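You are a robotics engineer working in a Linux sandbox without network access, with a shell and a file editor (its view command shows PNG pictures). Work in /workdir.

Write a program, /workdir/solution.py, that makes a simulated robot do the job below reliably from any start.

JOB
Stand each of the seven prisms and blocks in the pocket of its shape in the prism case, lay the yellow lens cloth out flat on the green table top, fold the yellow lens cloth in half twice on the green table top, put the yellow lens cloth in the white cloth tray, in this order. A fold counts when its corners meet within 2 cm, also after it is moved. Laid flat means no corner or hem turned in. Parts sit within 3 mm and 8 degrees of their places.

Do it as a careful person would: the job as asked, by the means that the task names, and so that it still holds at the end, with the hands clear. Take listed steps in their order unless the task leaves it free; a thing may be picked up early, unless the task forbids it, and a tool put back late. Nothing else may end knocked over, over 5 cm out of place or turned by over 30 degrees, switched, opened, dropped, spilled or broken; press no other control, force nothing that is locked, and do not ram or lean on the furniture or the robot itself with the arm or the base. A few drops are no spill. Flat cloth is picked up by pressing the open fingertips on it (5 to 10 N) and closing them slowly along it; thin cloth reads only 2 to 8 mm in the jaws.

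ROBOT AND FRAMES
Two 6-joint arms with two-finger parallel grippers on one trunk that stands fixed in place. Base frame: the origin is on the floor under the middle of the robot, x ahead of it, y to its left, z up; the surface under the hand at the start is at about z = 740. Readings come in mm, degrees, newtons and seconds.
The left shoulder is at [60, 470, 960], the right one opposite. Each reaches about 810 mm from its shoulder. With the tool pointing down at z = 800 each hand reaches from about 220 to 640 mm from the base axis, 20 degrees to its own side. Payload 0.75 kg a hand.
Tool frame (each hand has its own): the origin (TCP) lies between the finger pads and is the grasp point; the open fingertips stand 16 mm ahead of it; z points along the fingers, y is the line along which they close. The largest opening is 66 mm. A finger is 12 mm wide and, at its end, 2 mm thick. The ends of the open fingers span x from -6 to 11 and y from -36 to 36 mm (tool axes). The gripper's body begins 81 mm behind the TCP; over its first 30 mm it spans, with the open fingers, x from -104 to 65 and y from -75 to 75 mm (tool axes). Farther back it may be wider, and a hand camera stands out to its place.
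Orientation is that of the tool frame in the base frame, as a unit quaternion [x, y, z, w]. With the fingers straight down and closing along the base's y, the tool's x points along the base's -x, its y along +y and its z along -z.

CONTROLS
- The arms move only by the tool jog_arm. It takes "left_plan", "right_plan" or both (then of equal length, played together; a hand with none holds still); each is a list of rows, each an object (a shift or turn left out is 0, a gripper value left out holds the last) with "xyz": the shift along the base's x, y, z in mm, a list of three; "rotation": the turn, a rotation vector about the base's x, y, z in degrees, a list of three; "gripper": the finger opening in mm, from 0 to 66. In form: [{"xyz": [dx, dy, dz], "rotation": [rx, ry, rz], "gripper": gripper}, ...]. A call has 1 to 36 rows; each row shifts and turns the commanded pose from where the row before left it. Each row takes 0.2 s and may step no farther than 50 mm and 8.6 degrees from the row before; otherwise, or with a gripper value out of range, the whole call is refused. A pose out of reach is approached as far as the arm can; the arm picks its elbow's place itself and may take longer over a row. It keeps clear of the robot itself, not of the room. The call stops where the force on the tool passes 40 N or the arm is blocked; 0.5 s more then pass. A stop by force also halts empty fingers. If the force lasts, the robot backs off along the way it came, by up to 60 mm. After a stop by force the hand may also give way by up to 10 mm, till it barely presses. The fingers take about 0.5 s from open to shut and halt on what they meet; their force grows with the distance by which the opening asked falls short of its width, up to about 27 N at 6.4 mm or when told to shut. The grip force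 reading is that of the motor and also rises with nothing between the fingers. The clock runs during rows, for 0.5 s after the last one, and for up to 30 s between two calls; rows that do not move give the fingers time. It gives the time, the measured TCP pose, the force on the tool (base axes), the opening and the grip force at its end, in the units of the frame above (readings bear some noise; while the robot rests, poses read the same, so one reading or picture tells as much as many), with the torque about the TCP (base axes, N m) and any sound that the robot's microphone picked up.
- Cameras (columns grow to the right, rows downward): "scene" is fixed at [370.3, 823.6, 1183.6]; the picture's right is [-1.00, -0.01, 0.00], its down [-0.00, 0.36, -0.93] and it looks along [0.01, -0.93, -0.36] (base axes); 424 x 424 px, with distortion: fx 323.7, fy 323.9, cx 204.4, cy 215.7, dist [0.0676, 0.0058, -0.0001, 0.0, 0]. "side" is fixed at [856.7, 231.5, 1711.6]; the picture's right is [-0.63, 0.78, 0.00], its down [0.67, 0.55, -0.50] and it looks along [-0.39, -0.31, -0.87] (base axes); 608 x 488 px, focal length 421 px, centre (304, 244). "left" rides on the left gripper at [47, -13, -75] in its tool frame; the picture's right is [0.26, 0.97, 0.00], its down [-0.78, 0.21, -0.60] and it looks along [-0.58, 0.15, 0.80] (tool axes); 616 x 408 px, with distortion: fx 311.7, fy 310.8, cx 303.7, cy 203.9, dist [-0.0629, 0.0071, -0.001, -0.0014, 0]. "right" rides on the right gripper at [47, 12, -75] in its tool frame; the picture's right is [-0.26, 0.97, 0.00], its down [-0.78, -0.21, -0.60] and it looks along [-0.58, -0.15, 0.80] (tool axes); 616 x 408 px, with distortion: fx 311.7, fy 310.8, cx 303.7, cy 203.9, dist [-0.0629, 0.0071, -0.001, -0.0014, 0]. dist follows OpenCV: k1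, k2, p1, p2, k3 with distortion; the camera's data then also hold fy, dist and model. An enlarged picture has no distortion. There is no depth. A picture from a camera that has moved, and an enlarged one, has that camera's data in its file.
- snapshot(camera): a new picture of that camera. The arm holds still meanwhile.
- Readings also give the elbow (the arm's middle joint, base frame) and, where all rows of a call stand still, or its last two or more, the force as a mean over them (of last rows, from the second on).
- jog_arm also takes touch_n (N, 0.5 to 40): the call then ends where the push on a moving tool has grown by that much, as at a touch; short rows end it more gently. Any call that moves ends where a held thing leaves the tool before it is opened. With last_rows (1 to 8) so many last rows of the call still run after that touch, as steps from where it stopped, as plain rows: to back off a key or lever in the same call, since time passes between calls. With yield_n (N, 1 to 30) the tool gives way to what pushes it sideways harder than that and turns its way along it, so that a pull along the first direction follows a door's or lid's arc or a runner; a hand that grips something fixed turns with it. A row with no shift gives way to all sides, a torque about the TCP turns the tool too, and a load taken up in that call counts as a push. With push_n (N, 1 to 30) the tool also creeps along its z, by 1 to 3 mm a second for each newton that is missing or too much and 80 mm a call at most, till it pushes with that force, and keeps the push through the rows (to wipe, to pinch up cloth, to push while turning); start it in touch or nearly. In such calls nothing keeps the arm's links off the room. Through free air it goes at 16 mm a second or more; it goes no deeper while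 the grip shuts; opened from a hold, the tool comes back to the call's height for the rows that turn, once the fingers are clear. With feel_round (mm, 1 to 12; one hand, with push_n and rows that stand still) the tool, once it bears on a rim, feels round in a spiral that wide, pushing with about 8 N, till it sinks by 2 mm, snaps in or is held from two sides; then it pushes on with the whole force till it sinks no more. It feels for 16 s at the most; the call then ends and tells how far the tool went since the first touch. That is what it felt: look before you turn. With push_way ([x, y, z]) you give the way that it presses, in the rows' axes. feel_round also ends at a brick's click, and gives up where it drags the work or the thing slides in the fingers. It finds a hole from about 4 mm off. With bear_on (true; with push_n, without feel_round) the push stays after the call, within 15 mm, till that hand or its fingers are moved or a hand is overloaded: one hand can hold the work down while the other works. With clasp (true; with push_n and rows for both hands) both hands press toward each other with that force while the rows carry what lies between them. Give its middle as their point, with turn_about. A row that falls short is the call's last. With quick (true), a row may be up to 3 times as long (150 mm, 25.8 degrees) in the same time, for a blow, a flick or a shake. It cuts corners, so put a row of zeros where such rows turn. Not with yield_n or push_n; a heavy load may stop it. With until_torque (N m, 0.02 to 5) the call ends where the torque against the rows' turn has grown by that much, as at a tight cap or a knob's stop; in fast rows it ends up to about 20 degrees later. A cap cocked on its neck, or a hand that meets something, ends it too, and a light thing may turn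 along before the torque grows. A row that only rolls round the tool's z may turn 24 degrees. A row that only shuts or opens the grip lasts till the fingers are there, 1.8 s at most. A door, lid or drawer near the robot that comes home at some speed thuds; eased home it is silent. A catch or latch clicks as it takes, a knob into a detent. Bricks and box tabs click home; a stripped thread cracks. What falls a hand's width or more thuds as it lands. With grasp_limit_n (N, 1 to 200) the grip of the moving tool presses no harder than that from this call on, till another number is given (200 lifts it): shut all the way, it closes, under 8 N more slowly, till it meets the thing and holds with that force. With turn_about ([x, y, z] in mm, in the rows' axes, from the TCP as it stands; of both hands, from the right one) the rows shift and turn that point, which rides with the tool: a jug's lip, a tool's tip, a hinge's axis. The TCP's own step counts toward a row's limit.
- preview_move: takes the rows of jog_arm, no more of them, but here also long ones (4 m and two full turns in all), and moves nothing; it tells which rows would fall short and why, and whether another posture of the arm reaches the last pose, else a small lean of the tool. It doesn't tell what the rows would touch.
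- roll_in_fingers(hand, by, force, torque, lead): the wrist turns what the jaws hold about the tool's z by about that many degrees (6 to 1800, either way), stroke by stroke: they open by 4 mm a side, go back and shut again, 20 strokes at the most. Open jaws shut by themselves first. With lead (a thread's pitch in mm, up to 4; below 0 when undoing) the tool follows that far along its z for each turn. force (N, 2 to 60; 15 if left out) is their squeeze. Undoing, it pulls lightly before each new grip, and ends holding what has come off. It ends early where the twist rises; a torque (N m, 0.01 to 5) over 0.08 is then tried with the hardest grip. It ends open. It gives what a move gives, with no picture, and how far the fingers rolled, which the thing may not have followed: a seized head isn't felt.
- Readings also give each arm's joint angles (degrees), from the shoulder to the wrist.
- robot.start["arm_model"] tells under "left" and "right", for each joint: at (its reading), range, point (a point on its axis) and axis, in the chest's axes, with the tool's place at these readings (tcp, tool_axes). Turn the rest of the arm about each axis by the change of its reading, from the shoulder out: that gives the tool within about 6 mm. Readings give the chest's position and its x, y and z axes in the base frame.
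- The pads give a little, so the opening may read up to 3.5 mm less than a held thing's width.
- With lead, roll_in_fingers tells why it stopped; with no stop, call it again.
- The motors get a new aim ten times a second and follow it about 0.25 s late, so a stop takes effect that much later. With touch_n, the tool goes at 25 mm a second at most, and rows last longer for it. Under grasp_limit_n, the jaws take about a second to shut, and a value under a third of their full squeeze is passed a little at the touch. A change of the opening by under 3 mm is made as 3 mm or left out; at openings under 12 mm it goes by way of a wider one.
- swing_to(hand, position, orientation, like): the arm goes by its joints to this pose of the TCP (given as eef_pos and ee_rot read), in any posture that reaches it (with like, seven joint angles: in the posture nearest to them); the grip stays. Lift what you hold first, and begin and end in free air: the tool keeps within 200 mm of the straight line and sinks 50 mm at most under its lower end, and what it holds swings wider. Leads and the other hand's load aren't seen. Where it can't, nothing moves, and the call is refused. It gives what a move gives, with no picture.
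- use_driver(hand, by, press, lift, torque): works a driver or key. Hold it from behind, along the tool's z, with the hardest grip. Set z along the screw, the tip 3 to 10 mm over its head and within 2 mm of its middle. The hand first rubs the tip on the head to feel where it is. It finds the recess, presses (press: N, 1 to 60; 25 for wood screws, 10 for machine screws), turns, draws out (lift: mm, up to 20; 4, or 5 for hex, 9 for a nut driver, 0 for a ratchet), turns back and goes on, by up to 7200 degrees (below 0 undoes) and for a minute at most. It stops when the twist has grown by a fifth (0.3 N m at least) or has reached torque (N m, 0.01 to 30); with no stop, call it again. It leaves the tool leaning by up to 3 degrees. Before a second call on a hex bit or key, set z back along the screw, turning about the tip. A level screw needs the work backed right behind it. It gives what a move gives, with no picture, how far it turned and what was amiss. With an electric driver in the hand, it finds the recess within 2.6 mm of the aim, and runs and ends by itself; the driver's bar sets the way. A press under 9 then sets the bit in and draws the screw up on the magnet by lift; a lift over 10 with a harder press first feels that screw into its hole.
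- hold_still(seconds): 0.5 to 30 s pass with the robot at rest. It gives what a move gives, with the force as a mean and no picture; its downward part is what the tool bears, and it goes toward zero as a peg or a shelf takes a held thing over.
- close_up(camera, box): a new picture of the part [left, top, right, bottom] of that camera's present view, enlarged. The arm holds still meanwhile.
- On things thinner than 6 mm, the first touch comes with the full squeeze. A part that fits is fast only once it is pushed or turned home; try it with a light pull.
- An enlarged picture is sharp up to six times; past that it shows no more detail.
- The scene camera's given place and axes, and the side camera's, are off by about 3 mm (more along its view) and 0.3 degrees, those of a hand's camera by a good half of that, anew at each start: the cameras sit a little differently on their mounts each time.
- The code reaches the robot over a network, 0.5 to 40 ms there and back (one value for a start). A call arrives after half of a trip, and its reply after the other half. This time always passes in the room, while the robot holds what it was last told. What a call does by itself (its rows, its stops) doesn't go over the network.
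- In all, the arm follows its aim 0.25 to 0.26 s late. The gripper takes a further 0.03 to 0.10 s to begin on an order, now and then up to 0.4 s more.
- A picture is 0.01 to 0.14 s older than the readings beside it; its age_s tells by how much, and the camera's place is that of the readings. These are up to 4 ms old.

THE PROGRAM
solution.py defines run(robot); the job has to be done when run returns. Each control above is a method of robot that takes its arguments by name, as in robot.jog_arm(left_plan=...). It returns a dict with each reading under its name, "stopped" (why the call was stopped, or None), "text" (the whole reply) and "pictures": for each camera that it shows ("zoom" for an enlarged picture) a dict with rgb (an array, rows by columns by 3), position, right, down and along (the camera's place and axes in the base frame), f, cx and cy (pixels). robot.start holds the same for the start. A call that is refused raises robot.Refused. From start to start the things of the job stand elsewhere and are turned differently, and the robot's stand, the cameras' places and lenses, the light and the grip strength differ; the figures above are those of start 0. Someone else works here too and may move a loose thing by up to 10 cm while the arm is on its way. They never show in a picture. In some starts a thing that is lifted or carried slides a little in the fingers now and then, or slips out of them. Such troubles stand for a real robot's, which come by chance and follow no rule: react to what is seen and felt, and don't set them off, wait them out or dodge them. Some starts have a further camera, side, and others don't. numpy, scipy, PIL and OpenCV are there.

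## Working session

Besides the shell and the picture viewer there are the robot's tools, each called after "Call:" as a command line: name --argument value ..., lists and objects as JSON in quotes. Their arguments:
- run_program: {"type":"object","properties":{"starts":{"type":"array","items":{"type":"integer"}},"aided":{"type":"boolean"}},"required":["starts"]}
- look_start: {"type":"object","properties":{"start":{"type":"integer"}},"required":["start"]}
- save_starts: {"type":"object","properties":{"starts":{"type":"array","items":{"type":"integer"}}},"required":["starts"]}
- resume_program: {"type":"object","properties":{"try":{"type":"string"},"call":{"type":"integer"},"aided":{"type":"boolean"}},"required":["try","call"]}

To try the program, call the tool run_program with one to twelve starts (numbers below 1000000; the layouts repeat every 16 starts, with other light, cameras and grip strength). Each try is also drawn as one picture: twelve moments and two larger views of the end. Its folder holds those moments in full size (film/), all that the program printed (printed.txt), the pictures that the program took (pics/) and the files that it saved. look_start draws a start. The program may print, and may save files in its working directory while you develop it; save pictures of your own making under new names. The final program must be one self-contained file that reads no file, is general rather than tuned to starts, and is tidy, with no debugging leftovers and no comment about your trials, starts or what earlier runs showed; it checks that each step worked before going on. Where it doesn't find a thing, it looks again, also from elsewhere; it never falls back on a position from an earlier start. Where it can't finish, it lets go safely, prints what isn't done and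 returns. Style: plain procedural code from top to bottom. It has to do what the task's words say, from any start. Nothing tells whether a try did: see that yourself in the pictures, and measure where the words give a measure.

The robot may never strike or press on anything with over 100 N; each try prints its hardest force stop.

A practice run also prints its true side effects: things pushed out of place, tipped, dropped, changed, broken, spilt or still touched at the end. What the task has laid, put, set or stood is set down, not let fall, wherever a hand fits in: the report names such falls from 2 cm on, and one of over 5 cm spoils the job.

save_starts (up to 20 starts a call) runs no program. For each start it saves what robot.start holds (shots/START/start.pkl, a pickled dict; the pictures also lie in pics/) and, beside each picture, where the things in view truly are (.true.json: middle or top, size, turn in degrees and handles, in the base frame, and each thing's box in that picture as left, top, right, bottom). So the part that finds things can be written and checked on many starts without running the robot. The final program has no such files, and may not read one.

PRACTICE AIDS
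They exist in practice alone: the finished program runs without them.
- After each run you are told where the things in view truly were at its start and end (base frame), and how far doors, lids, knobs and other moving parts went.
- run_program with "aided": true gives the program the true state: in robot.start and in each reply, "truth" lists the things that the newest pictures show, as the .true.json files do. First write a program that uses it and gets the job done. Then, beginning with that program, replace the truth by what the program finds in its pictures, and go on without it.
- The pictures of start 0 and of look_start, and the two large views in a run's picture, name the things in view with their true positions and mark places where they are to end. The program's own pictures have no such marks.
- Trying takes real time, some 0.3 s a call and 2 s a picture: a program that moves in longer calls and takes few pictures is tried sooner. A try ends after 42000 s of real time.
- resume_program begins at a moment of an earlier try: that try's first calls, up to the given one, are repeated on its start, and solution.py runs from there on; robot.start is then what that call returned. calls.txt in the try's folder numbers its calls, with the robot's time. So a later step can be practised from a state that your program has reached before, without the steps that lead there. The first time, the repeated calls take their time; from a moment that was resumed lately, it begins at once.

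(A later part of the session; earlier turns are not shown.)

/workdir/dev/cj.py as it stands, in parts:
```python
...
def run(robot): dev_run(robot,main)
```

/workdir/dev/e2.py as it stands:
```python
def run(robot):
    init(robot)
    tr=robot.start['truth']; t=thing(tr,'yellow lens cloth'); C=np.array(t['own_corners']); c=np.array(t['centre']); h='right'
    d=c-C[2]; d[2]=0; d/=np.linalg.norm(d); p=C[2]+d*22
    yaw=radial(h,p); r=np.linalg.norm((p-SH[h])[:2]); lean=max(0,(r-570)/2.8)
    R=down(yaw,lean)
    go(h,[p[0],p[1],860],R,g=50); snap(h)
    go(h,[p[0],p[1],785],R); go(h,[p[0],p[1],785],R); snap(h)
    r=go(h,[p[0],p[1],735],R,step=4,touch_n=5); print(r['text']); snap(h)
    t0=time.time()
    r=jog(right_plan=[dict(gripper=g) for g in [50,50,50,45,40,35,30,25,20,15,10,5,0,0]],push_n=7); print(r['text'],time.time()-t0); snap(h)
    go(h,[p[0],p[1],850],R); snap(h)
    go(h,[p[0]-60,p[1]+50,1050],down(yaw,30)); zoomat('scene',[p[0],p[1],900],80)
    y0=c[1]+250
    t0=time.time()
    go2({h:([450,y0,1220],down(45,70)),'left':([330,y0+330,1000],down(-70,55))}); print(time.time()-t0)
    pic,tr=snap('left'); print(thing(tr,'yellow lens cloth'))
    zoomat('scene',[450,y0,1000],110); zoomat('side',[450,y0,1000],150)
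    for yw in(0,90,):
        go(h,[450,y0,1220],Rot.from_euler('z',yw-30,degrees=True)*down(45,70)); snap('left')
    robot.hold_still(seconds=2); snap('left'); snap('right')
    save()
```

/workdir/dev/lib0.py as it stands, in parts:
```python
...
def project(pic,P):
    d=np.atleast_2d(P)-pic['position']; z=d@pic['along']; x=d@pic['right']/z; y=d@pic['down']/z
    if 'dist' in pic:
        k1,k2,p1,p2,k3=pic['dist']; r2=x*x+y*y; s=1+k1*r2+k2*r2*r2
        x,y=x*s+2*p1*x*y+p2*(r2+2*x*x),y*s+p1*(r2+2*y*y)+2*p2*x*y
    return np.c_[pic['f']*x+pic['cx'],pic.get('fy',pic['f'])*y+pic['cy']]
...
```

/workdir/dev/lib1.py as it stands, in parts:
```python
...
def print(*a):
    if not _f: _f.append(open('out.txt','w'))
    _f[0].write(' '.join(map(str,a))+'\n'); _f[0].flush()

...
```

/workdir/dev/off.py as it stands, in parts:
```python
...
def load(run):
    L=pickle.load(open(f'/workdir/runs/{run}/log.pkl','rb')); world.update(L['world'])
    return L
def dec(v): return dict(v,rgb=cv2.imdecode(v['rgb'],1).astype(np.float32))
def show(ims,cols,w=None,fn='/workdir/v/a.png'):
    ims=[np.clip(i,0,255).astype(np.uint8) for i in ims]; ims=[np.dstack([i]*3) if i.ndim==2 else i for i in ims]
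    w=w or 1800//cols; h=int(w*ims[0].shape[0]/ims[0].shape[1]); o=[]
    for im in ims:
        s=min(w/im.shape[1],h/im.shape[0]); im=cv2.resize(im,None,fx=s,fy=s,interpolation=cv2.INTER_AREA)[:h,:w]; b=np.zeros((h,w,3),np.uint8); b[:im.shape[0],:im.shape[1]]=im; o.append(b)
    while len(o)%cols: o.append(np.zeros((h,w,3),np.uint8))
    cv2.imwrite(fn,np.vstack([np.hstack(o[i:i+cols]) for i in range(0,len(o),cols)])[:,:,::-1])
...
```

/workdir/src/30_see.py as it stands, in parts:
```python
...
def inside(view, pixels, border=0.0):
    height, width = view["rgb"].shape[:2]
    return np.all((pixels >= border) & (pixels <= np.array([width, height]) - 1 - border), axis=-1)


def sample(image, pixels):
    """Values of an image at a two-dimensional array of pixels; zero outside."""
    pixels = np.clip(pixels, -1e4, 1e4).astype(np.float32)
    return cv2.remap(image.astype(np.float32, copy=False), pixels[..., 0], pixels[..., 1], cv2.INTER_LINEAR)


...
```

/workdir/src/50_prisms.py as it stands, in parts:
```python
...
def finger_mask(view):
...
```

Call:
run_program --starts '[44,45,46,47,48,49,50,51,52,54,56,57]' --aided true

```text
start 44: the program ran to its end; ended at 640 s after 327 calls; force stops 0; side effects: none; picture: runs/077_start44/film.png
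truly, at the start (base frame, mm): prism case middle [587.0, 370.0, 749.0], turned -179.0 degrees; triangular prism middle [310.0, 313.0, 761.0], turned -63.0 degrees; half round block middle [300.0, 471.0, 761.0], turned -96.0 degrees; right angle prism middle [359.0, 538.0, 758.0], turned 113.0 degrees; oblong block middle [295.0, 408.0, 761.0], turned -81.0 degrees; round rod lens middle [365.0, 305.0, 761.0], turned -88.0 degrees; splitter cube middle [360.0, 425.0, 761.0], turned -68.0 degrees; trapezoid prism middle [361.0, 363.0, 761.0], turned -100.0 degrees; yellow lens cloth middle [609.0, -304.0, 758.0], its own corners [[552.0, -225.0, 741.0], [629.0, -268.0, 741.0], [699.0, -425.0, 741.0], [553.0, -307.0, 763.0]], 22% lying open; green table top top [635.0, 350.0, 740.0], turned -90.0 degrees; white cloth tray inside top [359.0, -246.0, 743.0], turned -84.0 degrees; black pad middle [330.0, 397.0, 743.0], turned -88.0 degrees; white cloth tray middle [359.0, -246.0, 752.0], turned -84.0 degrees
truly, at the end (base frame, mm): prism case middle [587.0, 370.0, 749.0], turned -179.0 degrees; triangular prism middle [310.0, 313.0, 761.0], turned -63.0 degrees; half round block middle [300.0, 471.0, 761.0], turned -96.0 degrees; right angle prism middle [359.0, 538.0, 758.0], turned 113.0 degrees; oblong block middle [295.0, 408.0, 761.0], turned -81.0 degrees; round rod lens middle [365.0, 305.0, 761.0], turned -88.0 degrees; splitter cube middle [360.0, 425.0, 761.0], turned -68.0 degrees; trapezoid prism middle [361.0, 363.0, 761.0], turned -100.0 degrees; yellow lens cloth middle [405.0, -22.0, 744.0], its own corners [[285.0, 125.0, 741.0], [296.0, -127.0, 753.0], [519.0, -175.0, 748.0], [537.0, 98.0, 742.0]], 81% lying open; green table top top [635.0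, 350.0, 740.0], turned -90.0 degrees; white cloth tray inside top [361.0, -248.0, 743.0], turned -84.0 degrees; black pad middle [330.0, 397.0, 743.0], turned -88.0 degrees; white cloth tray middle [361.0, -248.0, 752.0], turned -84.0 degrees
laying the cloth flat

start 45: the program ran to its end; ended at 709 s after 369 calls; force stops 0; side effects: none; picture: runs/077_start45/film.png
truly, at the start (base frame, mm): prism case middle [589.0, 407.0, 749.0], turned 28.0 degrees; triangular prism middle [302.0, 316.0, 761.0], turned -66.0 degrees; half round block middle [298.0, 473.0, 761.0], turned -99.0 degrees; right angle prism middle [358.0, 509.0, 761.0], turned -39.0 degrees; oblong block middle [293.0, 393.0, 761.0], turned -11.0 degrees; round rod lens middle [384.0, 257.0, 758.0], turned -56.0 degrees; splitter cube middle [365.0, 435.0, 761.0], turned -95.0 degrees; trapezoid prism middle [375.0, 337.0, 761.0], turned -167.0 degrees; yellow lens cloth middle [611.0, -298.0, 755.0], its own corners [[576.0, -217.0, 741.0], [640.0, -278.0, 741.0], [683.0, -424.0, 741.0], [572.0, -355.0, 741.0]], 22% lying open; green table top top [635.0, 350.0, 740.0], turned -90.0 degrees; white cloth tray inside top [368.0, -220.0, 743.0], turned -85.0 degrees; black pad middle [325.0, 398.0, 743.0], turned -91.0 degrees; white cloth tray middle [368.0, -220.0, 752.0], turned -85.0 degrees
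truly, at the end (base frame, mm): prism case middle [589.0, 407.0, 749.0], turned 28.0 degrees; triangular prism middle [302.0, 316.0, 761.0], turned -66.0 degrees; half round block middle [298.0, 473.0, 761.0], turned -99.0 degrees; right angle prism middle [358.0, 509.0, 761.0], turned -39.0 degrees; oblong block middle [293.0, 393.0, 761.0], turned -11.0 degrees; round rod lens middle [384.0, 257.0, 758.0], turned -56.0 degrees; splitter cube middle [365.0, 435.0, 761.0], turned -95.0 degrees; trapezoid prism middle [375.0, 337.0, 761.0], turned -167.0 degrees; yellow lens cloth middle [443.0, -21.0, 750.0], its own corners [[437.0, -13.0, 741.0], [332.0, 89.0, 741.0], [436.0, -13.0, 749.0], [559.0, -136.0, 770.0]], 49% lying open; green table top top [635.0, 350.0, 740.0], turned -90.0 degrees; white cloth tray inside top [364.0, -220.0, 743.0], turned -84.0 degrees; white cloth tray middle [364.0, -220.0, 752.0], turned -84.0 degrees
laying the cloth flat

start 46: the program ran to its end; ended at 623 s after 323 calls; force stops 0; side effects: none; picture: runs/077_start46/film.png
truly, at the start (base frame, mm): prism case middle [533.0, 256.0, 749.0], turned -65.0 degrees; triangular prism middle [250.0, 103.0, 749.0], turned 161.0 degrees; half round block middle [281.0, 357.0, 761.0], turned -74.0 degrees; right angle prism middle [346.0, 351.0, 761.0], turned -27.0 degrees; oblong block middle [253.0, 245.0, 761.0], turned -10.0 degrees; round rod lens middle [319.0, 104.0, 755.0], turned -153.0 degrees; splitter cube middle [361.0, 260.0, 758.0], turned -177.0 degrees; trapezoid prism middle [332.0, 203.0, 761.0], turned 172.0 degrees; yellow lens cloth middle [538.0, -396.0, 760.0], its own corners [[531.0, -311.0, 741.0], [566.0, -400.0,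 744.0], [564.0, -526.0, 741.0], [509.0, -399.0, 760.0]], 19% lying open; green table top top [585.0, 200.0, 740.0], turned -90.0 degrees; white cloth tray inside top [339.0, -387.0, 743.0], turned -101.0 degrees; black pad middle [285.0, 250.0, 743.0], turned -90.0 degrees; white cloth tray middle [339.0, -387.0, 752.0], turned -101.0 degrees
truly, at the end (base frame, mm): prism case middle [594.0, 283.0, 749.0], turned -65.0 degrees; triangular prism middle [250.0, 103.0, 749.0], turned 161.0 degrees; half round block middle [281.0, 357.0, 761.0], turned -74.0 degrees; right angle prism middle [346.0, 351.0, 761.0], turned -27.0 degrees; oblong block middle [253.0, 245.0, 761.0], turned -10.0 degrees; round rod lens middle [319.0, 104.0, 755.0], turned -153.0 degrees; splitter cube middle [361.0, 260.0, 758.0], turned -177.0 degrees; trapezoid prism middle [332.0, 203.0, 761.0], turned 172.0 degrees; yellow lens cloth middle [359.0, -129.0, 745.0], its own corners [[270.0, -125.0, 743.0], [502.0, -52.0, 763.0], [286.0, 30.0, 750.0], [269.0, -221.0, 742.0]], 57% lying open; green table top top [585.0, 200.0, 740.0], turned -90.0 degrees; white cloth tray inside top [346.0, -400.0, 743.0], turned -103.0 degrees; black pad middle [285.0, 250.0, 743.0], turned -90.0 degrees; white cloth tray middle [346.0, -400.0, 752.0], turned -103.0 degrees; blue t-shirt middle [537.0, 772.0, 784.0], its own corners (two of the hem, then the upper outer ends) [[443.0, 764.0, 743.0], [548.0, 791.0, 742.0], [457.0, 643.0, 752.0], [468.0, 832.0, 741.0]], the middle of its top edge [648.0, 740.0, 745.0], 12% lying open
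laying the cloth flat

start 47: the program ran to its end; ended at 768 s after 404 calls; force stops 0; side effects: none; picture: runs/077_start47/film.png
truly, at the start (base frame, mm): prism case middle [567.0, 135.0, 749.0], turned 54.0 degrees; triangular prism middle [310.0, 92.0, 761.0], turned -5.0 degrees; half round block middle [298.0, 269.0, 761.0], turned -97.0 degrees; right angle prism middle [362.0, 280.0, 761.0], turned -79.0 degrees; oblong block middle [292.0, 347.0, 751.0], turned -97.0 degrees; round rod lens middle [388.0, 43.0, 753.0], turned 1.0 degrees; splitter cube middle [412.0, 233.0, 752.0], turned 103.0 degrees; trapezoid prism middle [358.0, 161.0, 761.0], turned -101.0 degrees; yellow lens cloth middle [588.0, -404.0, 755.0], its own corners [[531.0, -339.0, 741.0], [600.0, -397.0, 741.0], [668.0, -513.0, 741.0], [558.0, -409.0, 772.0]], 20% lying open; green table top top [635.0, 150.0, 740.0], turned -90.0 degrees; white cloth tray inside top [393.0, -432.0, 743.0], turned -97.0 degrees; black pad middle [328.0, 195.0, 743.0], turned -89.0 degrees; white cloth tray middle [393.0, -432.0, 752.0], turned -97.0 degrees
truly, at the end (base frame, mm): prism case middle [567.0, 135.0, 749.0], turned 54.0 degrees; triangular prism middle [310.0, 92.0, 761.0], turned -5.0 degrees; half round block middle [298.0, 269.0, 761.0], turned -97.0 degrees; right angle prism middle [362.0, 280.0, 761.0], turned -79.0 degrees; oblong block middle [292.0, 347.0, 751.0], turned -97.0 degrees; round rod lens middle [388.0, 43.0, 753.0], turned 1.0 degrees; splitter cube middle [412.0, 233.0, 752.0], turned 103.0 degrees; trapezoid prism middle [358.0, 161.0, 761.0], turned -101.0 degrees; yellow lens cloth middle [495.0, -91.0, 747.0], its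 own corners [[532.0, -133.0, 741.0], [614.0, 16.0, 745.0], [408.0, -155.0, 745.0], [347.0, -128.0, 748.0]], 45% lying open; green table top top [635.0, 150.0, 740.0], turned -90.0 degrees; white cloth tray inside top [396.0, -433.0, 743.0], turned -96.0 degrees; black pad middle [328.0, 195.0, 743.0], turned -89.0 degrees; white cloth tray middle [396.0, -433.0, 752.0], turned -96.0 degrees; blue t-shirt middle [587.0, 722.0, 784.0], its own corners (two of the hem, then the upper outer ends) [[493.0, 714.0, 743.0], [598.0, 741.0, 742.0], [507.0, 593.0, 752.0], [518.0, 782.0, 741.0]], the middle of its top edge [698.0, 690.0, 745.0], 12% lying open
laying the cloth flat

start 48: the program ran to its end; ended at 770 s after 420 calls; force stops 0; side effects: none; picture: runs/077_start48/film.png
truly, at the start (base frame, mm): prism case middle [592.0, 110.0, 749.0], turned -123.0 degrees; triangular prism middle [319.0, 67.0, 759.0], turned 80.0 degrees; half round block middle [307.0, 275.0, 761.0], turned -98.0 degrees; right angle prism middle [370.0, 285.0, 761.0], turned -80.0 degrees; oblong block middle [303.0, 195.0, 761.0], turned -10.0 degrees; round rod lens middle [398.0, 50.0, 753.0], turned 7.0 degrees; splitter cube middle [365.0, 228.0, 761.0], turned -70.0 degrees; trapezoid prism middle [421.0, 179.0, 755.0], turned -93.0 degrees; yellow lens cloth middle [595.0, -417.0, 765.0], its own corners [[605.0, -320.0, 741.0], [604.0, -425.0, 740.0], [601.0, -554.0, 741.0], [546.0, -415.0, 761.0]], 20% lying open; green table top top [635.0, 150.0, 740.0], turned -90.0 degrees; white cloth tray inside top [376.0, -453.0, 743.0], turned -86.0 degrees; black pad middle [335.0, 200.0, 743.0], turned -90.0 degrees; white cloth tray middle [376.0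, -453.0, 752.0], turned -86.0 degrees
truly, at the end (base frame, mm): prism case middle [593.0, 112.0, 749.0], turned -123.0 degrees; triangular prism middle [319.0, 67.0, 759.0], turned 80.0 degrees; half round block middle [307.0, 275.0, 761.0], turned -98.0 degrees; right angle prism middle [370.0, 285.0, 761.0], turned -80.0 degrees; oblong block middle [303.0, 195.0, 761.0], turned -10.0 degrees; round rod lens middle [394.0, 50.0, 753.0], turned 7.0 degrees; splitter cube middle [365.0, 228.0, 761.0], turned -70.0 degrees; trapezoid prism middle [421.0, 179.0, 755.0], turned -93.0 degrees; yellow lens cloth middle [510.0, -165.0, 748.0], its own corners [[498.0, 22.0, 757.0], [432.0, -177.0, 750.0], [551.0, -285.0, 741.0], [430.0, -153.0, 754.0]], 39% lying open; green table top top [635.0, 150.0, 740.0], turned -90.0 degrees; white cloth tray inside top [379.0, -457.0, 743.0], turned -84.0 degrees; black pad middle [335.0, 200.0, 743.0], turned -90.0 degrees; white cloth tray middle [379.0, -457.0, 752.0], turned -84.0 degrees; blue t-shirt middle [587.0, 722.0, 784.0], its own corners (two of the hem, then the upper outer ends) [[493.0, 714.0, 743.0], [598.0, 741.0, 742.0], [507.0, 593.0, 752.0], [518.0, 782.0, 741.0]], the middle of its top edge [698.0, 690.0, 745.0], 12% lying open
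laying the cloth flat

start 49: the program ran to its end; ended at 561 s after 308 calls; force stops 0; side effects: none; picture: runs/077_start49/film.png
truly, at the start (base frame, mm): prism case middle [589.0, 359.0, 749.0], turned -54.0 degrees; triangular prism middle [312.0, 317.0, 761.0], turned -65.0 degrees; half round block middle [307.0, 475.0, 761.0], turned -98.0 degrees; right angle prism middle [387.0, 527.0, 761.0], turned 12.0 degrees; oblong block middle [303.0, 395.0, 761.0], turned -10.0 degrees; round rod lens middle [398.0, 250.0, 755.0], turned 97.0 degrees; splitter cube middle [365.0, 428.0, 761.0], turned -70.0 degrees; trapezoid prism middle [383.0, 337.0, 761.0], turned 130.0 degrees; yellow lens cloth middle [562.0, -253.0, 755.0], its own corners [[566.0, -176.0, 741.0], [595.0, -231.0, 742.0], [619.0, -382.0, 741.0], [512.0, -257.0, 745.0]], 23% lying open; green table top top [635.0, 350.0, 740.0], turned -90.0 degrees; white cloth tray inside top [383.0, -244.0, 743.0], turned -106.0 degrees; white cloth tray middle [383.0, -244.0, 752.0], turned -106.0 degrees; black pad middle [335.0, 400.0, 743.0], turned -90.0 degrees
truly, at the end (base frame, mm): prism case middle [589.0, 359.0, 749.0], turned -54.0 degrees; triangular prism middle [312.0, 317.0, 761.0], turned -65.0 degrees; half round block middle [307.0, 475.0, 761.0], turned -98.0 degrees; right angle prism middle [387.0, 527.0, 761.0], turned 12.0 degrees; oblong block middle [303.0, 395.0, 761.0], turned -10.0 degrees; round rod lens middle [398.0, 250.0, 755.0], turned 97.0 degrees; splitter cube middle [365.0, 428.0, 761.0], turned -70.0 degrees; trapezoid prism middle [383.0, 337.0, 761.0], turned 130.0 degrees; yellow lens cloth middle [406.0, 16.0, 746.0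], its own corners [[507.0, 158.0, 741.0], [539.0, -119.0, 741.0], [275.0, -119.0, 759.0], [274.0, 124.0, 754.0]], 80% lying open; green table top top [635.0, 350.0, 740.0], turned -90.0 degrees; white cloth tray inside top [392.0, -247.0, 743.0], turned -107.0 degrees; black pad middle [335.0, 400.0, 743.0], turned -90.0 degrees; white cloth tray middle [392.0, -247.0, 752.0], turned -107.0 degrees
laying the cloth flat

start 50: the program ran to its end; ended at 685 s after 363 calls; force stops 0; side effects: none; picture: runs/077_start50/film.png
truly, at the start (base frame, mm): prism case middle [595.0, 148.0, 749.0], turned 59.0 degrees; triangular prism middle [310.0, 96.0, 761.0], turned 166.0 degrees; half round block middle [312.0, 303.0, 761.0], turned 87.0 degrees; right angle prism middle [392.0, 304.0, 761.0], turned 145.0 degrees; oblong block middle [308.0, 196.0, 761.0], turned -10.0 degrees; round rod lens middle [400.0, 104.0, 761.0], turned -106.0 degrees; splitter cube middle [359.0, 234.0, 761.0], turned 96.0 degrees; trapezoid prism middle [388.0, 161.0, 761.0], turned 113.0 degrees; yellow lens cloth middle [555.0, -416.0, 763.0], its own corners [[519.0, -325.0, 741.0], [560.0, -422.0, 740.0], [642.0, -512.0, 741.0], [488.0, -449.0, 762.0]], 21% lying open; green table top top [635.0, 150.0, 740.0], turned -90.0 degrees; white cloth tray inside top [369.0, -392.0, 743.0], turned -79.0 degrees; black pad middle [340.0, 201.0, 743.0], turned -90.0 degrees; white cloth tray middle [369.0, -392.0, 752.0], turned -79.0 degrees
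truly, at the end (base frame, mm): prism case middle [595.0, 148.0, 749.0], turned 59.0 degrees; triangular prism middle [310.0, 96.0, 761.0], turned 166.0 degrees; half round block middle [312.0, 303.0, 761.0], turned 87.0 degrees; right angle prism middle [392.0, 304.0, 761.0], turned 145.0 degrees; oblong block middle [308.0, 196.0, 761.0], turned -10.0 degrees; round rod lens middle [400.0, 104.0, 761.0], turned -106.0 degrees; splitter cube middle [359.0, 234.0, 761.0], turned 96.0 degrees; trapezoid prism middle [388.0, 161.0, 761.0], turned 113.0 degrees; yellow lens cloth middle [492.0, -109.0, 748.0], its own corners [[617.0, -167.0, 747.0], [442.0, -98.0, 747.0], [325.0, -69.0, 754.0], [426.0, -38.0, 749.0]], 34% lying open; green table top top [635.0, 150.0, 740.0], turned -90.0 degrees; white cloth tray inside top [370.0, -398.0, 743.0], turned -79.0 degrees; black pad middle [340.0, 201.0, 743.0], turned -90.0 degrees; white cloth tray middle [370.0, -398.0, 752.0], turned -79.0 degrees
laying the cloth flat

start 51: the program ran to its end; ended at 648 s after 350 calls; force stops 0; side effects: none; picture: runs/077_start51/film.png
truly, at the start (base frame, mm): prism case middle [592.0, 361.0, 749.0], turned 171.0 degrees; triangular prism middle [308.0, 332.0, 761.0], turned -164.0 degrees; half round block middle [306.0, 475.0, 761.0], turned -98.0 degrees; right angle prism middle [383.0, 513.0, 761.0], turned -52.0 degrees; oblong block middle [303.0, 395.0, 761.0], turned -10.0 degrees; round rod lens middle [385.0, 339.0, 761.0], turned 2.0 degrees; splitter cube middle [365.0, 428.0, 761.0], turned -70.0 degrees; trapezoid prism middle [410.0, 398.0, 757.0], turned -96.0 degrees; yellow lens cloth middle [576.0, -270.0, 758.0],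 its own corners [[520.0, -188.0, 741.0], [578.0, -225.0, 741.0], [643.0, -383.0, 741.0], [527.0, -318.0, 741.0]], 24% lying open; green table top top [635.0, 350.0, 740.0], turned -90.0 degrees; white cloth tray inside top [384.0, -163.0, 743.0], turned -104.0 degrees; black pad middle [335.0, 400.0, 743.0], turned -90.0 degrees; white cloth tray middle [384.0, -163.0, 752.0], turned -104.0 degrees
truly, at the end (base frame, mm): prism case middle [592.0, 361.0, 749.0], turned 171.0 degrees; triangular prism middle [308.0, 332.0, 761.0], turned -164.0 degrees; half round block middle [306.0, 475.0, 761.0], turned -98.0 degrees; right angle prism middle [383.0, 513.0, 761.0], turned -52.0 degrees; oblong block middle [303.0, 395.0, 761.0], turned -10.0 degrees; round rod lens middle [385.0, 339.0, 761.0], turned 2.0 degrees; splitter cube middle [365.0, 428.0, 761.0], turned -70.0 degrees; trapezoid prism middle [410.0, 398.0, 757.0], turned -96.0 degrees; yellow lens cloth middle [412.0, 22.0, 745.0], its own corners [[309.0, -67.0, 775.0], [542.0, -102.0, 762.0], [544.0, 160.0, 754.0], [288.0, 108.0, 741.0]], 72% lying open; green table top top [635.0, 350.0, 740.0], turned -90.0 degrees; white cloth tray inside top [397.0, -168.0, 743.0], turned -105.0 degrees; white cloth tray middle [397.0, -168.0, 752.0], turned -105.0 degrees
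laying the cloth flat

start 52: the program ran to its end; ended at 770 s after 393 calls; force stops 0; side effects: none; picture: runs/077_start52/film.png
truly, at the start (base frame, mm): prism case middle [584.0, 200.0, 749.0], turned -50.0 degrees; triangular prism middle [313.0, 132.0, 761.0], turned -165.0 degrees; half round block middle [294.0, 276.0, 761.0], turned -88.0 degrees; right angle prism middle [357.0, 328.0, 761.0], turned -38.0 degrees; oblong block middle [303.0, 211.0, 761.0], turned -8.0 degrees; round rod lens middle [381.0, 122.0, 761.0], turned -80.0 degrees; splitter cube middle [359.0, 240.0, 761.0], turned -60.0 degrees; trapezoid prism middle [370.0, 178.0, 761.0], turned -92.0 degrees; yellow lens cloth middle [596.0, -466.0, 757.0], its own corners [[605.0, -364.0, 743.0], [602.0, -464.0, 741.0], [629.0, -601.0, 741.0], [539.0, -517.0, 753.0]], 22% lying open; green table top top [635.0, 150.0, 740.0], turned -90.0 degrees; white cloth tray inside top [385.0, -420.0, 743.0], turned -83.0 degrees; black pad middle [334.0, 207.0, 743.0], turned -80.0 degrees; white cloth tray middle [385.0, -420.0, 752.0], turned -83.0 degrees
truly, at the end (base frame, mm): prism case middle [584.0, 200.0, 749.0], turned -50.0 degrees; triangular prism middle [315.0, 128.0, 761.0], turned -164.0 degrees; half round block middle [295.0, 272.0, 761.0], turned -88.0 degrees; right angle prism middle [358.0, 325.0, 761.0], turned -38.0 degrees; oblong block middle [305.0, 207.0, 761.0], turned -7.0 degrees; round rod lens middle [383.0, 119.0, 761.0], turned -80.0 degrees; splitter cube middle [360.0, 238.0, 761.0], turned -60.0 degrees; trapezoid prism middle [372.0, 175.0, 761.0], turned -92.0 degrees; yellow lens cloth middle [378.0, -104.0,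 743.0], its own corners [[283.0, -273.0, 761.0], [528.0, -191.0, 746.0], [477.0, 70.0, 755.0], [274.0, -54.0, 748.0]], 88% lying open; green table top top [635.0, 150.0, 740.0], turned -90.0 degrees; white cloth tray inside top [385.0, -420.0, 743.0], turned -83.0 degrees; white cloth tray middle [385.0, -420.0, 752.0], turned -83.0 degrees; black pad middle [336.0, 203.0, 743.0], turned -80.0 degrees
laying the cloth flat

start 54: the program ran to its end; ended at 495 s after 285 calls; force stops 0; side effects: none; picture: runs/077_start54/film.png
truly, at the start (base frame, mm): prism case middle [564.0, 422.0, 749.0], turned 102.0 degrees; triangular prism middle [302.0, 303.0, 761.0], turned -25.0 degrees; half round block middle [307.0, 475.0, 761.0], turned -98.0 degrees; right angle prism middle [384.0, 506.0, 761.0], turned -7.0 degrees; oblong block middle [303.0, 395.0, 761.0], turned -10.0 degrees; round rod lens middle [394.0, 250.0, 755.0], turned 120.0 degrees; splitter cube middle [365.0, 428.0, 761.0], turned -70.0 degrees; trapezoid prism middle [387.0, 361.0, 761.0], turned -44.0 degrees; yellow lens cloth middle [612.0, -292.0, 757.0], its own corners [[560.0, -193.0, 741.0], [636.0, -259.0, 741.0], [694.0, -429.0, 741.0], [573.0, -268.0, 763.0]], 22% lying open; green table top top [635.0, 350.0, 740.0], turned -90.0 degrees; white cloth tray inside top [380.0, -208.0, 743.0], turned -76.0 degrees; white cloth tray middle [380.0, -208.0, 752.0], turned -76.0 degrees; black pad middle [335.0, 400.0, 743.0], turned -90.0 degrees
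truly, at the end (base frame, mm): prism case middle [564.0, 422.0, 749.0], turned 102.0 degrees; triangular prism middle [302.0, 303.0, 761.0], turned -25.0 degrees; half round block middle [307.0, 475.0, 761.0], turned -98.0 degrees; right angle prism middle [384.0, 506.0, 761.0], turned -7.0 degrees; oblong block middle [303.0, 395.0, 761.0], turned -10.0 degrees; round rod lens middle [394.0, 250.0, 755.0], turned 120.0 degrees; splitter cube middle [365.0, 428.0, 761.0], turned -70.0 degrees; trapezoid prism middle [387.0, 361.0, 761.0], turned -44.0 degrees; yellow lens cloth middle [386.0, -225.0, 748.0], its own corners [[439.0, -147.0, 769.0], [429.0, -150.0, 752.0], [413.0, -146.0, 746.0], [433.0, -148.0, 767.0]], 26% lying open; green table top top [635.0, 350.0, 740.0], turned -90.0 degrees; white cloth tray inside top [378.0, -214.0, 743.0], turned -77.0 degrees; white cloth tray middle [378.0, -214.0, 752.0], turned -77.0 degrees
None

start 56: the program ran to its end; ended at 650 s after 372 calls; force stops 0; side effects: none; picture: runs/077_start56/film.png
truly, at the start (base frame, mm): prism case middle [551.0, 356.0, 749.0], turned 96.0 degrees; triangular prism middle [317.0, 320.0, 761.0], turned -65.0 degrees; half round block middle [310.0, 477.0, 761.0], turned -98.0 degrees; right angle prism middle [404.0, 532.0, 760.0], turned 130.0 degrees; oblong block middle [307.0, 397.0, 761.0], turned -10.0 degrees; round rod lens middle [372.0, 311.0, 761.0], turned -90.0 degrees; splitter cube middle [373.0, 450.0, 761.0], turned 51.0 degrees; trapezoid prism middle [385.0, 394.0, 761.0], turned -141.0 degrees; yellow lens cloth middle [596.0, -279.0, 757.0], its own corners [[603.0, -200.0, 741.0], [620.0, -272.0, 741.0], [589.0,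 -413.0, 742.0], [564.0, -297.0, 766.0]], 19% lying open; green table top top [635.0, 350.0, 740.0], turned -90.0 degrees; white cloth tray inside top [393.0, -221.0, 743.0], turned -102.0 degrees; black pad middle [339.0, 403.0, 743.0], turned -90.0 degrees; white cloth tray middle [393.0, -221.0, 752.0], turned -102.0 degrees
truly, at the end (base frame, mm): prism case middle [551.0, 356.0, 749.0], turned 96.0 degrees; triangular prism middle [317.0, 320.0, 761.0], turned -65.0 degrees; half round block middle [310.0, 477.0, 761.0], turned -98.0 degrees; right angle prism middle [404.0, 532.0, 760.0], turned 130.0 degrees; oblong block middle [307.0, 397.0, 761.0], turned -10.0 degrees; round rod lens middle [372.0, 311.0, 761.0], turned -90.0 degrees; splitter cube middle [373.0, 450.0, 761.0], turned 51.0 degrees; trapezoid prism middle [385.0, 394.0, 761.0], turned -141.0 degrees; yellow lens cloth middle [403.0, -235.0, 748.0], its own corners [[348.0, -160.0, 749.0], [366.0, -171.0, 759.0], [348.0, -161.0, 758.0], [351.0, -156.0, 745.0]], 26% lying open; green table top top [635.0, 350.0, 740.0], turned -90.0 degrees; white cloth tray inside top [401.0, -226.0, 743.0], turned -104.0 degrees; white cloth tray middle [401.0, -226.0, 752.0], turned -104.0 degrees
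None

start 57: the program ran to its end; ended at 349 s after 198 calls; force stops 0; side effects: none; picture: runs/077_start57/film.png
truly, at the start (base frame, mm): prism case middle [569.0, 392.0, 749.0], turned -59.0 degrees; triangular prism middle [315.0, 281.0, 761.0], turned 114.0 degrees; half round block middle [309.0, 476.0, 761.0], turned -99.0 degrees; right angle prism middle [373.0, 485.0, 761.0], turned -81.0 degrees; oblong block middle [304.0, 396.0, 761.0], turned -11.0 degrees; round rod lens middle [386.0, 278.0, 761.0], turned 14.0 degrees; splitter cube middle [367.0, 428.0, 761.0], turned -71.0 degrees; trapezoid prism middle [366.0, 366.0, 761.0], turned -103.0 degrees; yellow lens cloth middle [656.0, -263.0, 757.0], its own corners [[602.0, -205.0, 741.0], [672.0, -231.0, 741.0], [726.0, -388.0, 741.0], [670.0, -214.0, 746.0]], 20% lying open; green table top top [635.0, 350.0, 740.0], turned -90.0 degrees; white cloth tray inside top [387.0, -147.0, 743.0], turned -72.0 degrees; white cloth tray middle [387.0, -147.0, 752.0], turned -72.0 degrees; black pad middle [337.0, 400.0, 743.0], turned -91.0 degrees
truly, at the end (base frame, mm): prism case middle [569.0, 392.0, 749.0], turned -59.0 degrees; triangular prism middle [315.0, 281.0, 761.0], turned 114.0 degrees; half round block middle [309.0, 476.0, 761.0], turned -99.0 degrees; right angle prism middle [373.0, 485.0, 761.0], turned -81.0 degrees; oblong block middle [304.0, 396.0, 761.0], turned -11.0 degrees; round rod lens middle [386.0, 278.0, 761.0], turned 14.0 degrees; splitter cube middle [367.0, 428.0, 761.0], turned -71.0 degrees; trapezoid prism middle [366.0, 366.0, 761.0], turned -103.0 degrees; yellow lens cloth middle [362.0, 32.0, 749.0], its own corners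 [[420.0, 110.0, 759.0], [431.0, 98.0, 749.0], [435.0, 114.0, 743.0], [434.0, 12.0, 764.0]], 27% lying open; green table top top [635.0, 350.0, 740.0], turned -90.0 degrees; white cloth tray inside top [372.0, -157.0, 743.0], turned -68.0 degrees; white cloth tray middle [372.0, -157.0, 752.0], turned -68.0 degrees
the second fold
```

```bash
cd /workdir; cat dev/sum.sh; for s in 44 45 46 47 48 49 50 51 52 54 56 57; do echo -n "$s: "; grep -E "SEE|CHOSE|pinch \(\) -> False|lay_down.*None|NO PLAN" runs/077_start$s/out.txt | python3 -c "
import sys,re
o=[]
for l in sys.stdin:
    if 'SEE' in l: o.append(' '+l.split('area ')[1][:4].replace('0.',''))
    elif 'CHOSE' in l: o.append('B' if 'left' in l and 'right' in l else 's')
    elif 'pinch' in l: o.append('x')
    elif 'NO PLAN' in l: o.append('p')
    else: o.append('!')
print(''.join(o))"; done; for s in 32 33 34 35 36 37 38 39 40 41 42 43; do echo -n "$s: "; grep -E "SEE|CHOSE|pinch \(\) -> False|lay_down.*None|NO PLAN" runs/042_start$s/out.txt | python3 -c "
import sys,re
o=[]
for l in sys.stdin:
    if 'SEE' in l: o.append(' '+l.split('area ')[1][:4].replace('0.',''))
    elif 'CHOSE' in l: o.append('B' if 'left' in l and 'right' in l else 's')
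    elif 'pinch' in l: o.append('x')
    elif 'NO PLAN' in l: o.append('p')
    else: o.append('!')
print(''.join(o))"; done
```

```text
#!/bin/bash
# sum.sh NNN : short summary of prism logs
for d in /workdir/runs/$1_*; do echo "== $d"; grep -E '\] +(insert|pick|survey|check_|set_down|put_aside|stand_|STOPPED|Trace)' $d/out.txt | awk '{ $1=""; print }' | sed -E 's/ -> <[^>]*>/ ->held/; s/ open ([0-9.]+) .*/ \1/; s/:<[^>]*>//g; s/ (prism|block|lens|cube)\)/)/' | tr '\n' ';' | sed -E 's/ [0-9]+s\] pick \(([a-z ]+)\) ->held [0-9.]+; ([0-9]+)s\] insert \([a-z ]+\) -> None [0-9.]+/ \1 OK@\2/g' | cut -c1-${2:-900}; echo; done
44:  18s 40B 41B 38B 52B 67B 59B 88B 85B 85B 84B 85B 77B 85B
45:  19s 32B 51B 90B 90Bp! 36B 78B 83B 89B 90B 91Bp! 29B 69B 86Bp!
46:  16s 31Bx 31B 40B 87B 79B 90B 84B 90B 89B 89B! 37B 52Bx 52B
47:  17s 35Bx 33B 69Bp! 42Bp! 40Bp! 23s 59Bp! 20Bx 17Bp! 33Bp! 43Bp! 29B 59Bp!
48:  19s 32B 62B 75Bp!pppppp 18Bp!pppppp 19B 33s 61Bp!pppp 42Bp!pppppp 19B 51Bp! 35Bp!pppppp 19Bp! 34B
49:  20s 39Bx 39B 64B 89B 91B 80B 88Bp! 57B 74Bx 75B 58Bx 58B 72Bx
50:  18s 36B 62Bp! 36Bp! 30B 61Bp! 32B 54Bx 54Bp! 34B 60B 88Bp! 55Bp! 30Bx
51:  20s 44B 35B 82B 87B 91B 92B 93B 74B 91B 75B 91B 92B 93B
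52:  19s 35B 54B 87B! 37B 53B! 41Bp! 30B 66B 79B 88Bp! 34B 69B 90B
54:  17s 36B 47B 74B 92 46 46 22 23 24
56:  18s 41Bx 37B 37B 80B 90B 75B 89B 92 47 47 23 24 23
57:  16s 32B 63B 91 46 46 29
32:  18sx 17s 31B! 36Bp!pppppp
33:  21s 29B 73Bx 73Bx 74s 39B 41B 83Bp! 38Bx 37Bx 39sx 39B 67Bx 66B
34:  19s 37B 89B! 44Bp!p 48B 47B 92 43p! 33
35:  21s 44B 85B 94 48p! 41
36:  19s 42B 90B 92 49
37:  18s 40B 92 57
38:  17s 37B! 36B 66Bx 66B 89B 60B 89B 90B 92 47p! 30
39:  18s 33B 29B 40B 59Bp! 33Bx 33Bx 33s 35B 43B 51Bx 51Bx 51Bp! 33B
40:  18s 32B 81B 93 46! 30
41:  16s 33B 68B 92 47p! 47
42:  16s 33B! 42B 28sx 28s 52B 80B 89B 91B 91B 91B 93 43
43:  17s 54B 69B 90 46 48 25
```

```bash
cd /workdir && grep -E "PINCH|SEE|CHOSE|lay_down|place" runs/077_start49/out.txt | cut -c1-190 | sed -E 's/\.0+\b//g; s/\], \[/|/g' | head -64; cat dev/off.py | head -12; cat dev/cv.py | head -30
```

```text
[41 63s] place [358. -60. 740.] [420.   0. 740.] 0 tray [ 382. -246.  743.] -18
[51 88s] SEE area 0.20 [ 52. 212.  77. 227.] 37.39 ([[566, -176, 741|595, -231, 742|619, -382, 741|512, -257, 745]], 0.23, 793)
[51 88s] CHOSE {'right': ([613, -384], 7)}
[58 99s] PINCH r nip 9 off 0 lean 15 ang 87 r 560 k2 d6 z0 open 1.50 touch [25. -3.] pin [14. -6.]
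[65 120s] SEE area 0.39 [ 90. 366.  10. 330.] 96.77 ([[318, 149, 743|320, -9, 741|555, -139, 746|345, 20, 741]], 0.44, 782)
[65 120s] CHOSE {'left': ([328, -12], 10), 'right': ([562, -143], 9)}
[71 126s] SEE area 0.39 [ 87. 368.  11. 330.] 96.31 ([[318, 149, 743|320, -9, 741|555, -139, 746|345, 20, 741]], 0.44, 782)
[71 126s] CHOSE {'left': ([328, 143], 2), 'right': ([431, -82], 50)}
[80 141s] PINCH l nip 9 off -45 lean 0 ang 93 r 422 k0 d10 z2 open 1.30 touch [ 21. -12.] pin [21. -9.]
[80 141s] PINCH r nip 9 off -15 lean 15 ang 180 r 537 k1 d132 z0 open 1.90 touch [27. -2.] pin [31. -5.]
[96 169s] lay_down () -> 310.90 open 1.1 1.9
[101 176s] SEE area 0.64 [274. 324. 126. 283.] 8.80 ([[275, 164, 749|363, -82, 741|388, -231, 741|522, 26, 741]], 0.7, 764)
[101 176s] CHOSE {'left': ([520, 18], 8), 'right': ([387, -231], 11)}
[109 188s] PINCH l nip 9 off 0 lean 30 ang 106 r 644 k3 d6 z0 open 1.90 touch [25.  8.] pin [14. 12.]
[109 188s] PINCH r nip 9 off 0 lean 0 ang 96 r 404 k2 d2 z0 open 1.70 touch [27. -4.] pin [25. -7.]
[115 204s] lay_down () -> 254.07 open 1.9 1.5
[120 210s] SEE area 0.89 [262. 280. 280. 292.] 22.96 ([[269, 156, 746|287, -130, 741|566, -125, 756|541, 136, 740]], 0.94, 756)
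[120 210s] CHOSE {'left': ([278, 151], 3), 'right': ([292, -129], 12)}
[128 222s] PINCH l nip 9 off 45 lean 0 ang 85 r 387 k0 d10 z5 open 1.90 touch [19. 11.] pin [18.  9.]
[128 222s] PINCH r nip 9 off -30 lean 0 ang 97 r 410 k1 d3 z0 open 1.90 touch [23. -8.] pin [21. -5.]
[134 240s] lay_down () -> 269.69 open 1.7 1.7
[139 251s] SEE area 0.91 [267. 278. 283. 282.] 15.64 ([[285, 141, 756|278, -142, 746|566, -146, 748|545, 121, 740]], 0.97, 756)
[139 251s] CHOSE {'left': ([572, 3], 9), 'right': ([566, -153], 6)}
[147 263s] PINCH l nip 9 off 30 lean 40 ang 168 r 691 k3 d119 z-1 open 1.90 touch [20. 14.] pin [11. 15.]
[147 263s] PINCH r nip 9 off 0 lean 15 ang 93 r 600 k2 d1 z7 open 1.70 touch [25. -5.] pin [ 20. -12.]
[153 280s] lay_down () -> 119.02 open 1.9 1.7
[158 291s] SEE area 0.80 [278. 269. 281. 189.] 50.62 ([[264, 180, 752|289, -94, 746|567, -73, 758|470, 100, 754]], 0.85, 758)
[158 291s] CHOSE {'left': ([274, 175], 5), 'right': ([294, -93], 7)}
[166 303s] PINCH l nip 9 off 30 lean 0 ang 101 r 364 k0 d11 z11 open 1.70 touch [25.  8.] pin [28.  7.]
[166 303s] PINCH r nip 9 off -15 lean 0 ang 96 r 442 k1 d3 z5 open 1.70 touch [23. -4.] pin [23. -5.]
[174 322s] lay_down () -> 265.66 open 1.5 1.7
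[179 329s] SEE area 0.88 [260. 280. 289. 251.] 23.59 ([[266, 146, 751|271, -142, 749|558, -129, 757|501, 104, 741]], 0.93, 761)
[179 329s] CHOSE {'left': ([274, -140], 24), 'right': ([566, -97], 9)}
[189 345s] PINCH l nip 9 off -45 lean -30 ang 93 r 649 k1 d3 z8 open 1.70 touch [ 17. -14.] pin [ 16. -16.]
[189 345s] PINCH r nip 9 off -15 lean 30 ang 165 r 628 k2 d32 z16 open 2.70 touch [22. -9.] pin [ 13. -12.]
[193 355s] lay_down () -> None open 1.7 1.7
[203 384s] SEE area 0.57 [343.  55. 258. 279.] 25.90 ([[463, -45, 742|650, 103, 749|495, -138, 741|278, 36, 743]], 0.62, 773)
[203 384s] CHOSE {'left': ([308, 75], 11), 'right': ([491, -131], 41)}
[212 397s] PINCH l nip 9 off -15 lean 15 ang 93 r 469 k3 d50 z2 open 2.10 touch [26. -1.] pin [27. -2.]
[212 397s] PINCH r nip 9 off 45 lean 15 ang 113 r 545 k2 d2 z0 open 1.90 touch [22.  9.] pin [20.  1.]
[218 413s] lay_down () -> 245.13 open 2.1 1.9
[223 420s] SEE area 0.74 [217. 247. 275. 261.] 29.19 ([[422, 159, 741|548, -84, 747|279, -140, 741|242, 116, 761]], 0.8, 776)
[223 420s] CHOSE {'left': ([429, 152], 39), 'right': ([549, -92], 3)}
[229 426s] SEE area 0.75 [214. 256. 277. 256.] 20.48 ([[422, 159, 741|548, -84, 747|279, -140, 741|242, 116, 761]], 0.8, 776)
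[229 426s] CHOSE {'left': ([360, 126], 61), 'right': ([549, -90], 30)}
[237 439s] PINCH l nip 9 off 0 lean 0 ang 82 r 443 k3 d91 z20 open 9.40 touch [26. -1.] pin [24. -0.]
[237 439s] PINCH r nip 9 off -15 lean 15 ang 81 r 623 k1 d2 z6 open 1.70 touch [21. -8.] pin [ 16. -13.]
[249 461s] lay_down () -> 313.57 open 2.1 1.7
[254 468s] SEE area 0.58 [106. 255. 272. 231.] 39.82 ([[473, 78, 745|627, -49, 741|352, -3, 741|482, 226, 758]], 0.61, 767)
[254 468s] CHOSE {'left': ([359, -6], 4), 'right': ([627, -52], 36)}
[260 475s] SEE area 0.58 [100. 270. 270. 233.] 41.01 ([[473, 78, 745|627, -49, 741|352, -3, 741|482, 226, 758]], 0.61, 767)
[260 475s] CHOSE {'left': ([492, 232], 21), 'right': ([358, -3], 30)}
[269 490s] PINCH l nip 9 off 45 lean 0 ang 100 r 511 k3 d24 z17 open 0 touch [21. 13.] pin [22. 18.]
[269 490s] PINCH r nip 9 off -45 lean 15 ang 97 r 552 k2 d5 z0 open 2.10 touch [25. -9.] pin [27. -1.]
[278 503s] PINCH l nip 14 off 45 lean 0 ang 100 r 523 k3 d17 z9 open 0 touch [26. 14.] pin [25. 15.]
[287 516s] PINCH l nip 23 off 45 lean 0 ang 100 r 520 k3 d9 z9 open 1.90 touch [35. 10.] pin [34. 12.]
[291 532s] lay_down () -> 211.69 open 1.9 1.9
[296 538s] SEE area 0.72 [238. 252. 253. 269.] 28.68 ([[507, 158, 741|539, -119, 741|275, -119, 758|274, 124, 754]], 0.8, 773)
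[296 538s] CHOSE {'left': ([547, -42], 9), 'right': ([281, -116], 43)}
import glob,pickle,sys,time,json
exec(''.join(open(f).read() for f in sorted(glob.glob('/workdir/src/*.py'))))
np.set_printoptions(precision=2,suppress=True,linewidth=200)
class Fake:
    def __init__(s,n): s.start=pickle.load(open(f'/workdir/shots/{n%16}/start.pkl','rb'))
def truth0(n): return {t['name']:t for t in json.load(open(f'/workdir/shots/{n%16}/pics/000_side.true.json'))['things']}
def load(run):
    L=pickle.load(open(f'/workdir/runs/{run}/log.pkl','rb')); world.update(L['world'])
    return L
def dec(v): return dict(v,rgb=cv2.imdecode(v['rgb'],1).astype(np.float32))
def show(ims,cols,w=None,fn='/workdir/v/a.png'):
    ims=[np.clip(i,0,255).astype(np.uint8) for i in ims]; ims=[np.dstack([i]*3) if i.ndim==2 else i for i in ims]
# cv.py out cols width run:from:to ...   (views from the log, non-calibration)
exec(open('/workdir/dev/off.py').read())
cols,w=int(sys.argv[1]),int(sys.argv[2]); ims=[]
for spec in sys.argv[3:]:
    run,a,b=spec.split(':'); L=load(run)
    for v in L['views']:
        if int(a)<=v['n']<=int(b):
            im=u8(dec(v)); cv2.putText(im,'%s %d %s'%(run[4:],v['n'],v['camera']),(5,22),0,.7,(255,0,255),2); ims.append(im)
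show(ims,cols,w); print(len(ims))
```

```bash
cd /workdir && cat > dev/sv.py <<'EOF'
# sv.py cols width run[:from:to]... : top views of each see_cloth, with the spots chosen next
exec(open('/workdir/dev/off.py').read())
import os,re; os.path.exists("/workdir/v/a.png") and os.remove("/workdir/v/a.png")
ims=[]; W=400
for spec in sys.argv[3:]:
    r,a,b=(spec.split(':')+['0','9999'])[:3]; L=load(r); V=L['views']; lines=open(f'/workdir/runs/{r}/out.txt').read().split('\n')
    for i,l in enumerate(lines):
        if 'SEE area' not in l: continue
        n=int(l[1:].split()[0])
        if not int(a)<=n<=int(b): continue
        vs=[dec(v) for v in V if v['tag']=='watch' and n-2<v['n']<=n]; v=vs[-1]
        T=np.array(v['truth']['yellow lens cloth']['own_corners']); c=np.array(v['truth']['yellow lens cloth']['centre']); h=205
        G=np.stack(np.meshgrid(np.linspace(h,-h,W),np.linspace(h,-h,W),indexing='ij'),-1)+c[:2]; im=np.zeros((W,W,3),np.float32)
        for d in sorted(vs,key=lambda d:-np.linalg.norm(d['pose'][0][:2]-c[:2])):
            px=project(d,np.dstack([G,np.full(G.shape[:2],742.)])).astype(np.float32)
            ok=inside(d,px)&(sample(finger_mask(d),px)<.5); p=cv2.remap(d['rgb'],px[...,0],px[...,1],cv2.INTER_CUBIC)
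            if ok.any(): im[ok]=(p*200/np.percentile(p[ok][...,0],92))[ok]
        im=np.ascontiguousarray(im.clip(0,255).astype(np.uint8)); P=lambda p:(int((c[1]+h-p[1])*W/2/h),int((c[0]+h-p[0])*W/2/h))
        for k,p in enumerate(T): cv2.circle(im,P(p),3,[(255,0,0),(0,0,255),(0,0,0),(255,0,255)][k],-1)
        for m in lines[i+1:i+4]:
            if 'CHOSE' in m:
                for hd,x,y in re.findall(r"'(l|r)\w+': \(\[([-\d.]+), ([-\d.]+)",m): cv2.circle(im,P((float(x),float(y))),11,(255,255,255) if hd=='l' else (255,0,0),1)
        cv2.putText(im,'%s %d %s'%(r[9:],n,l.split('area ')[1][:4]),(3,18),0,.65,(255,0,255),2); ims.append(im)
show(ims,int(sys.argv[1]),int(sys.argv[2]))
EOF
python3 dev/sv.py 7 270 077_start51 077_start44
```

```text
(no output)
```

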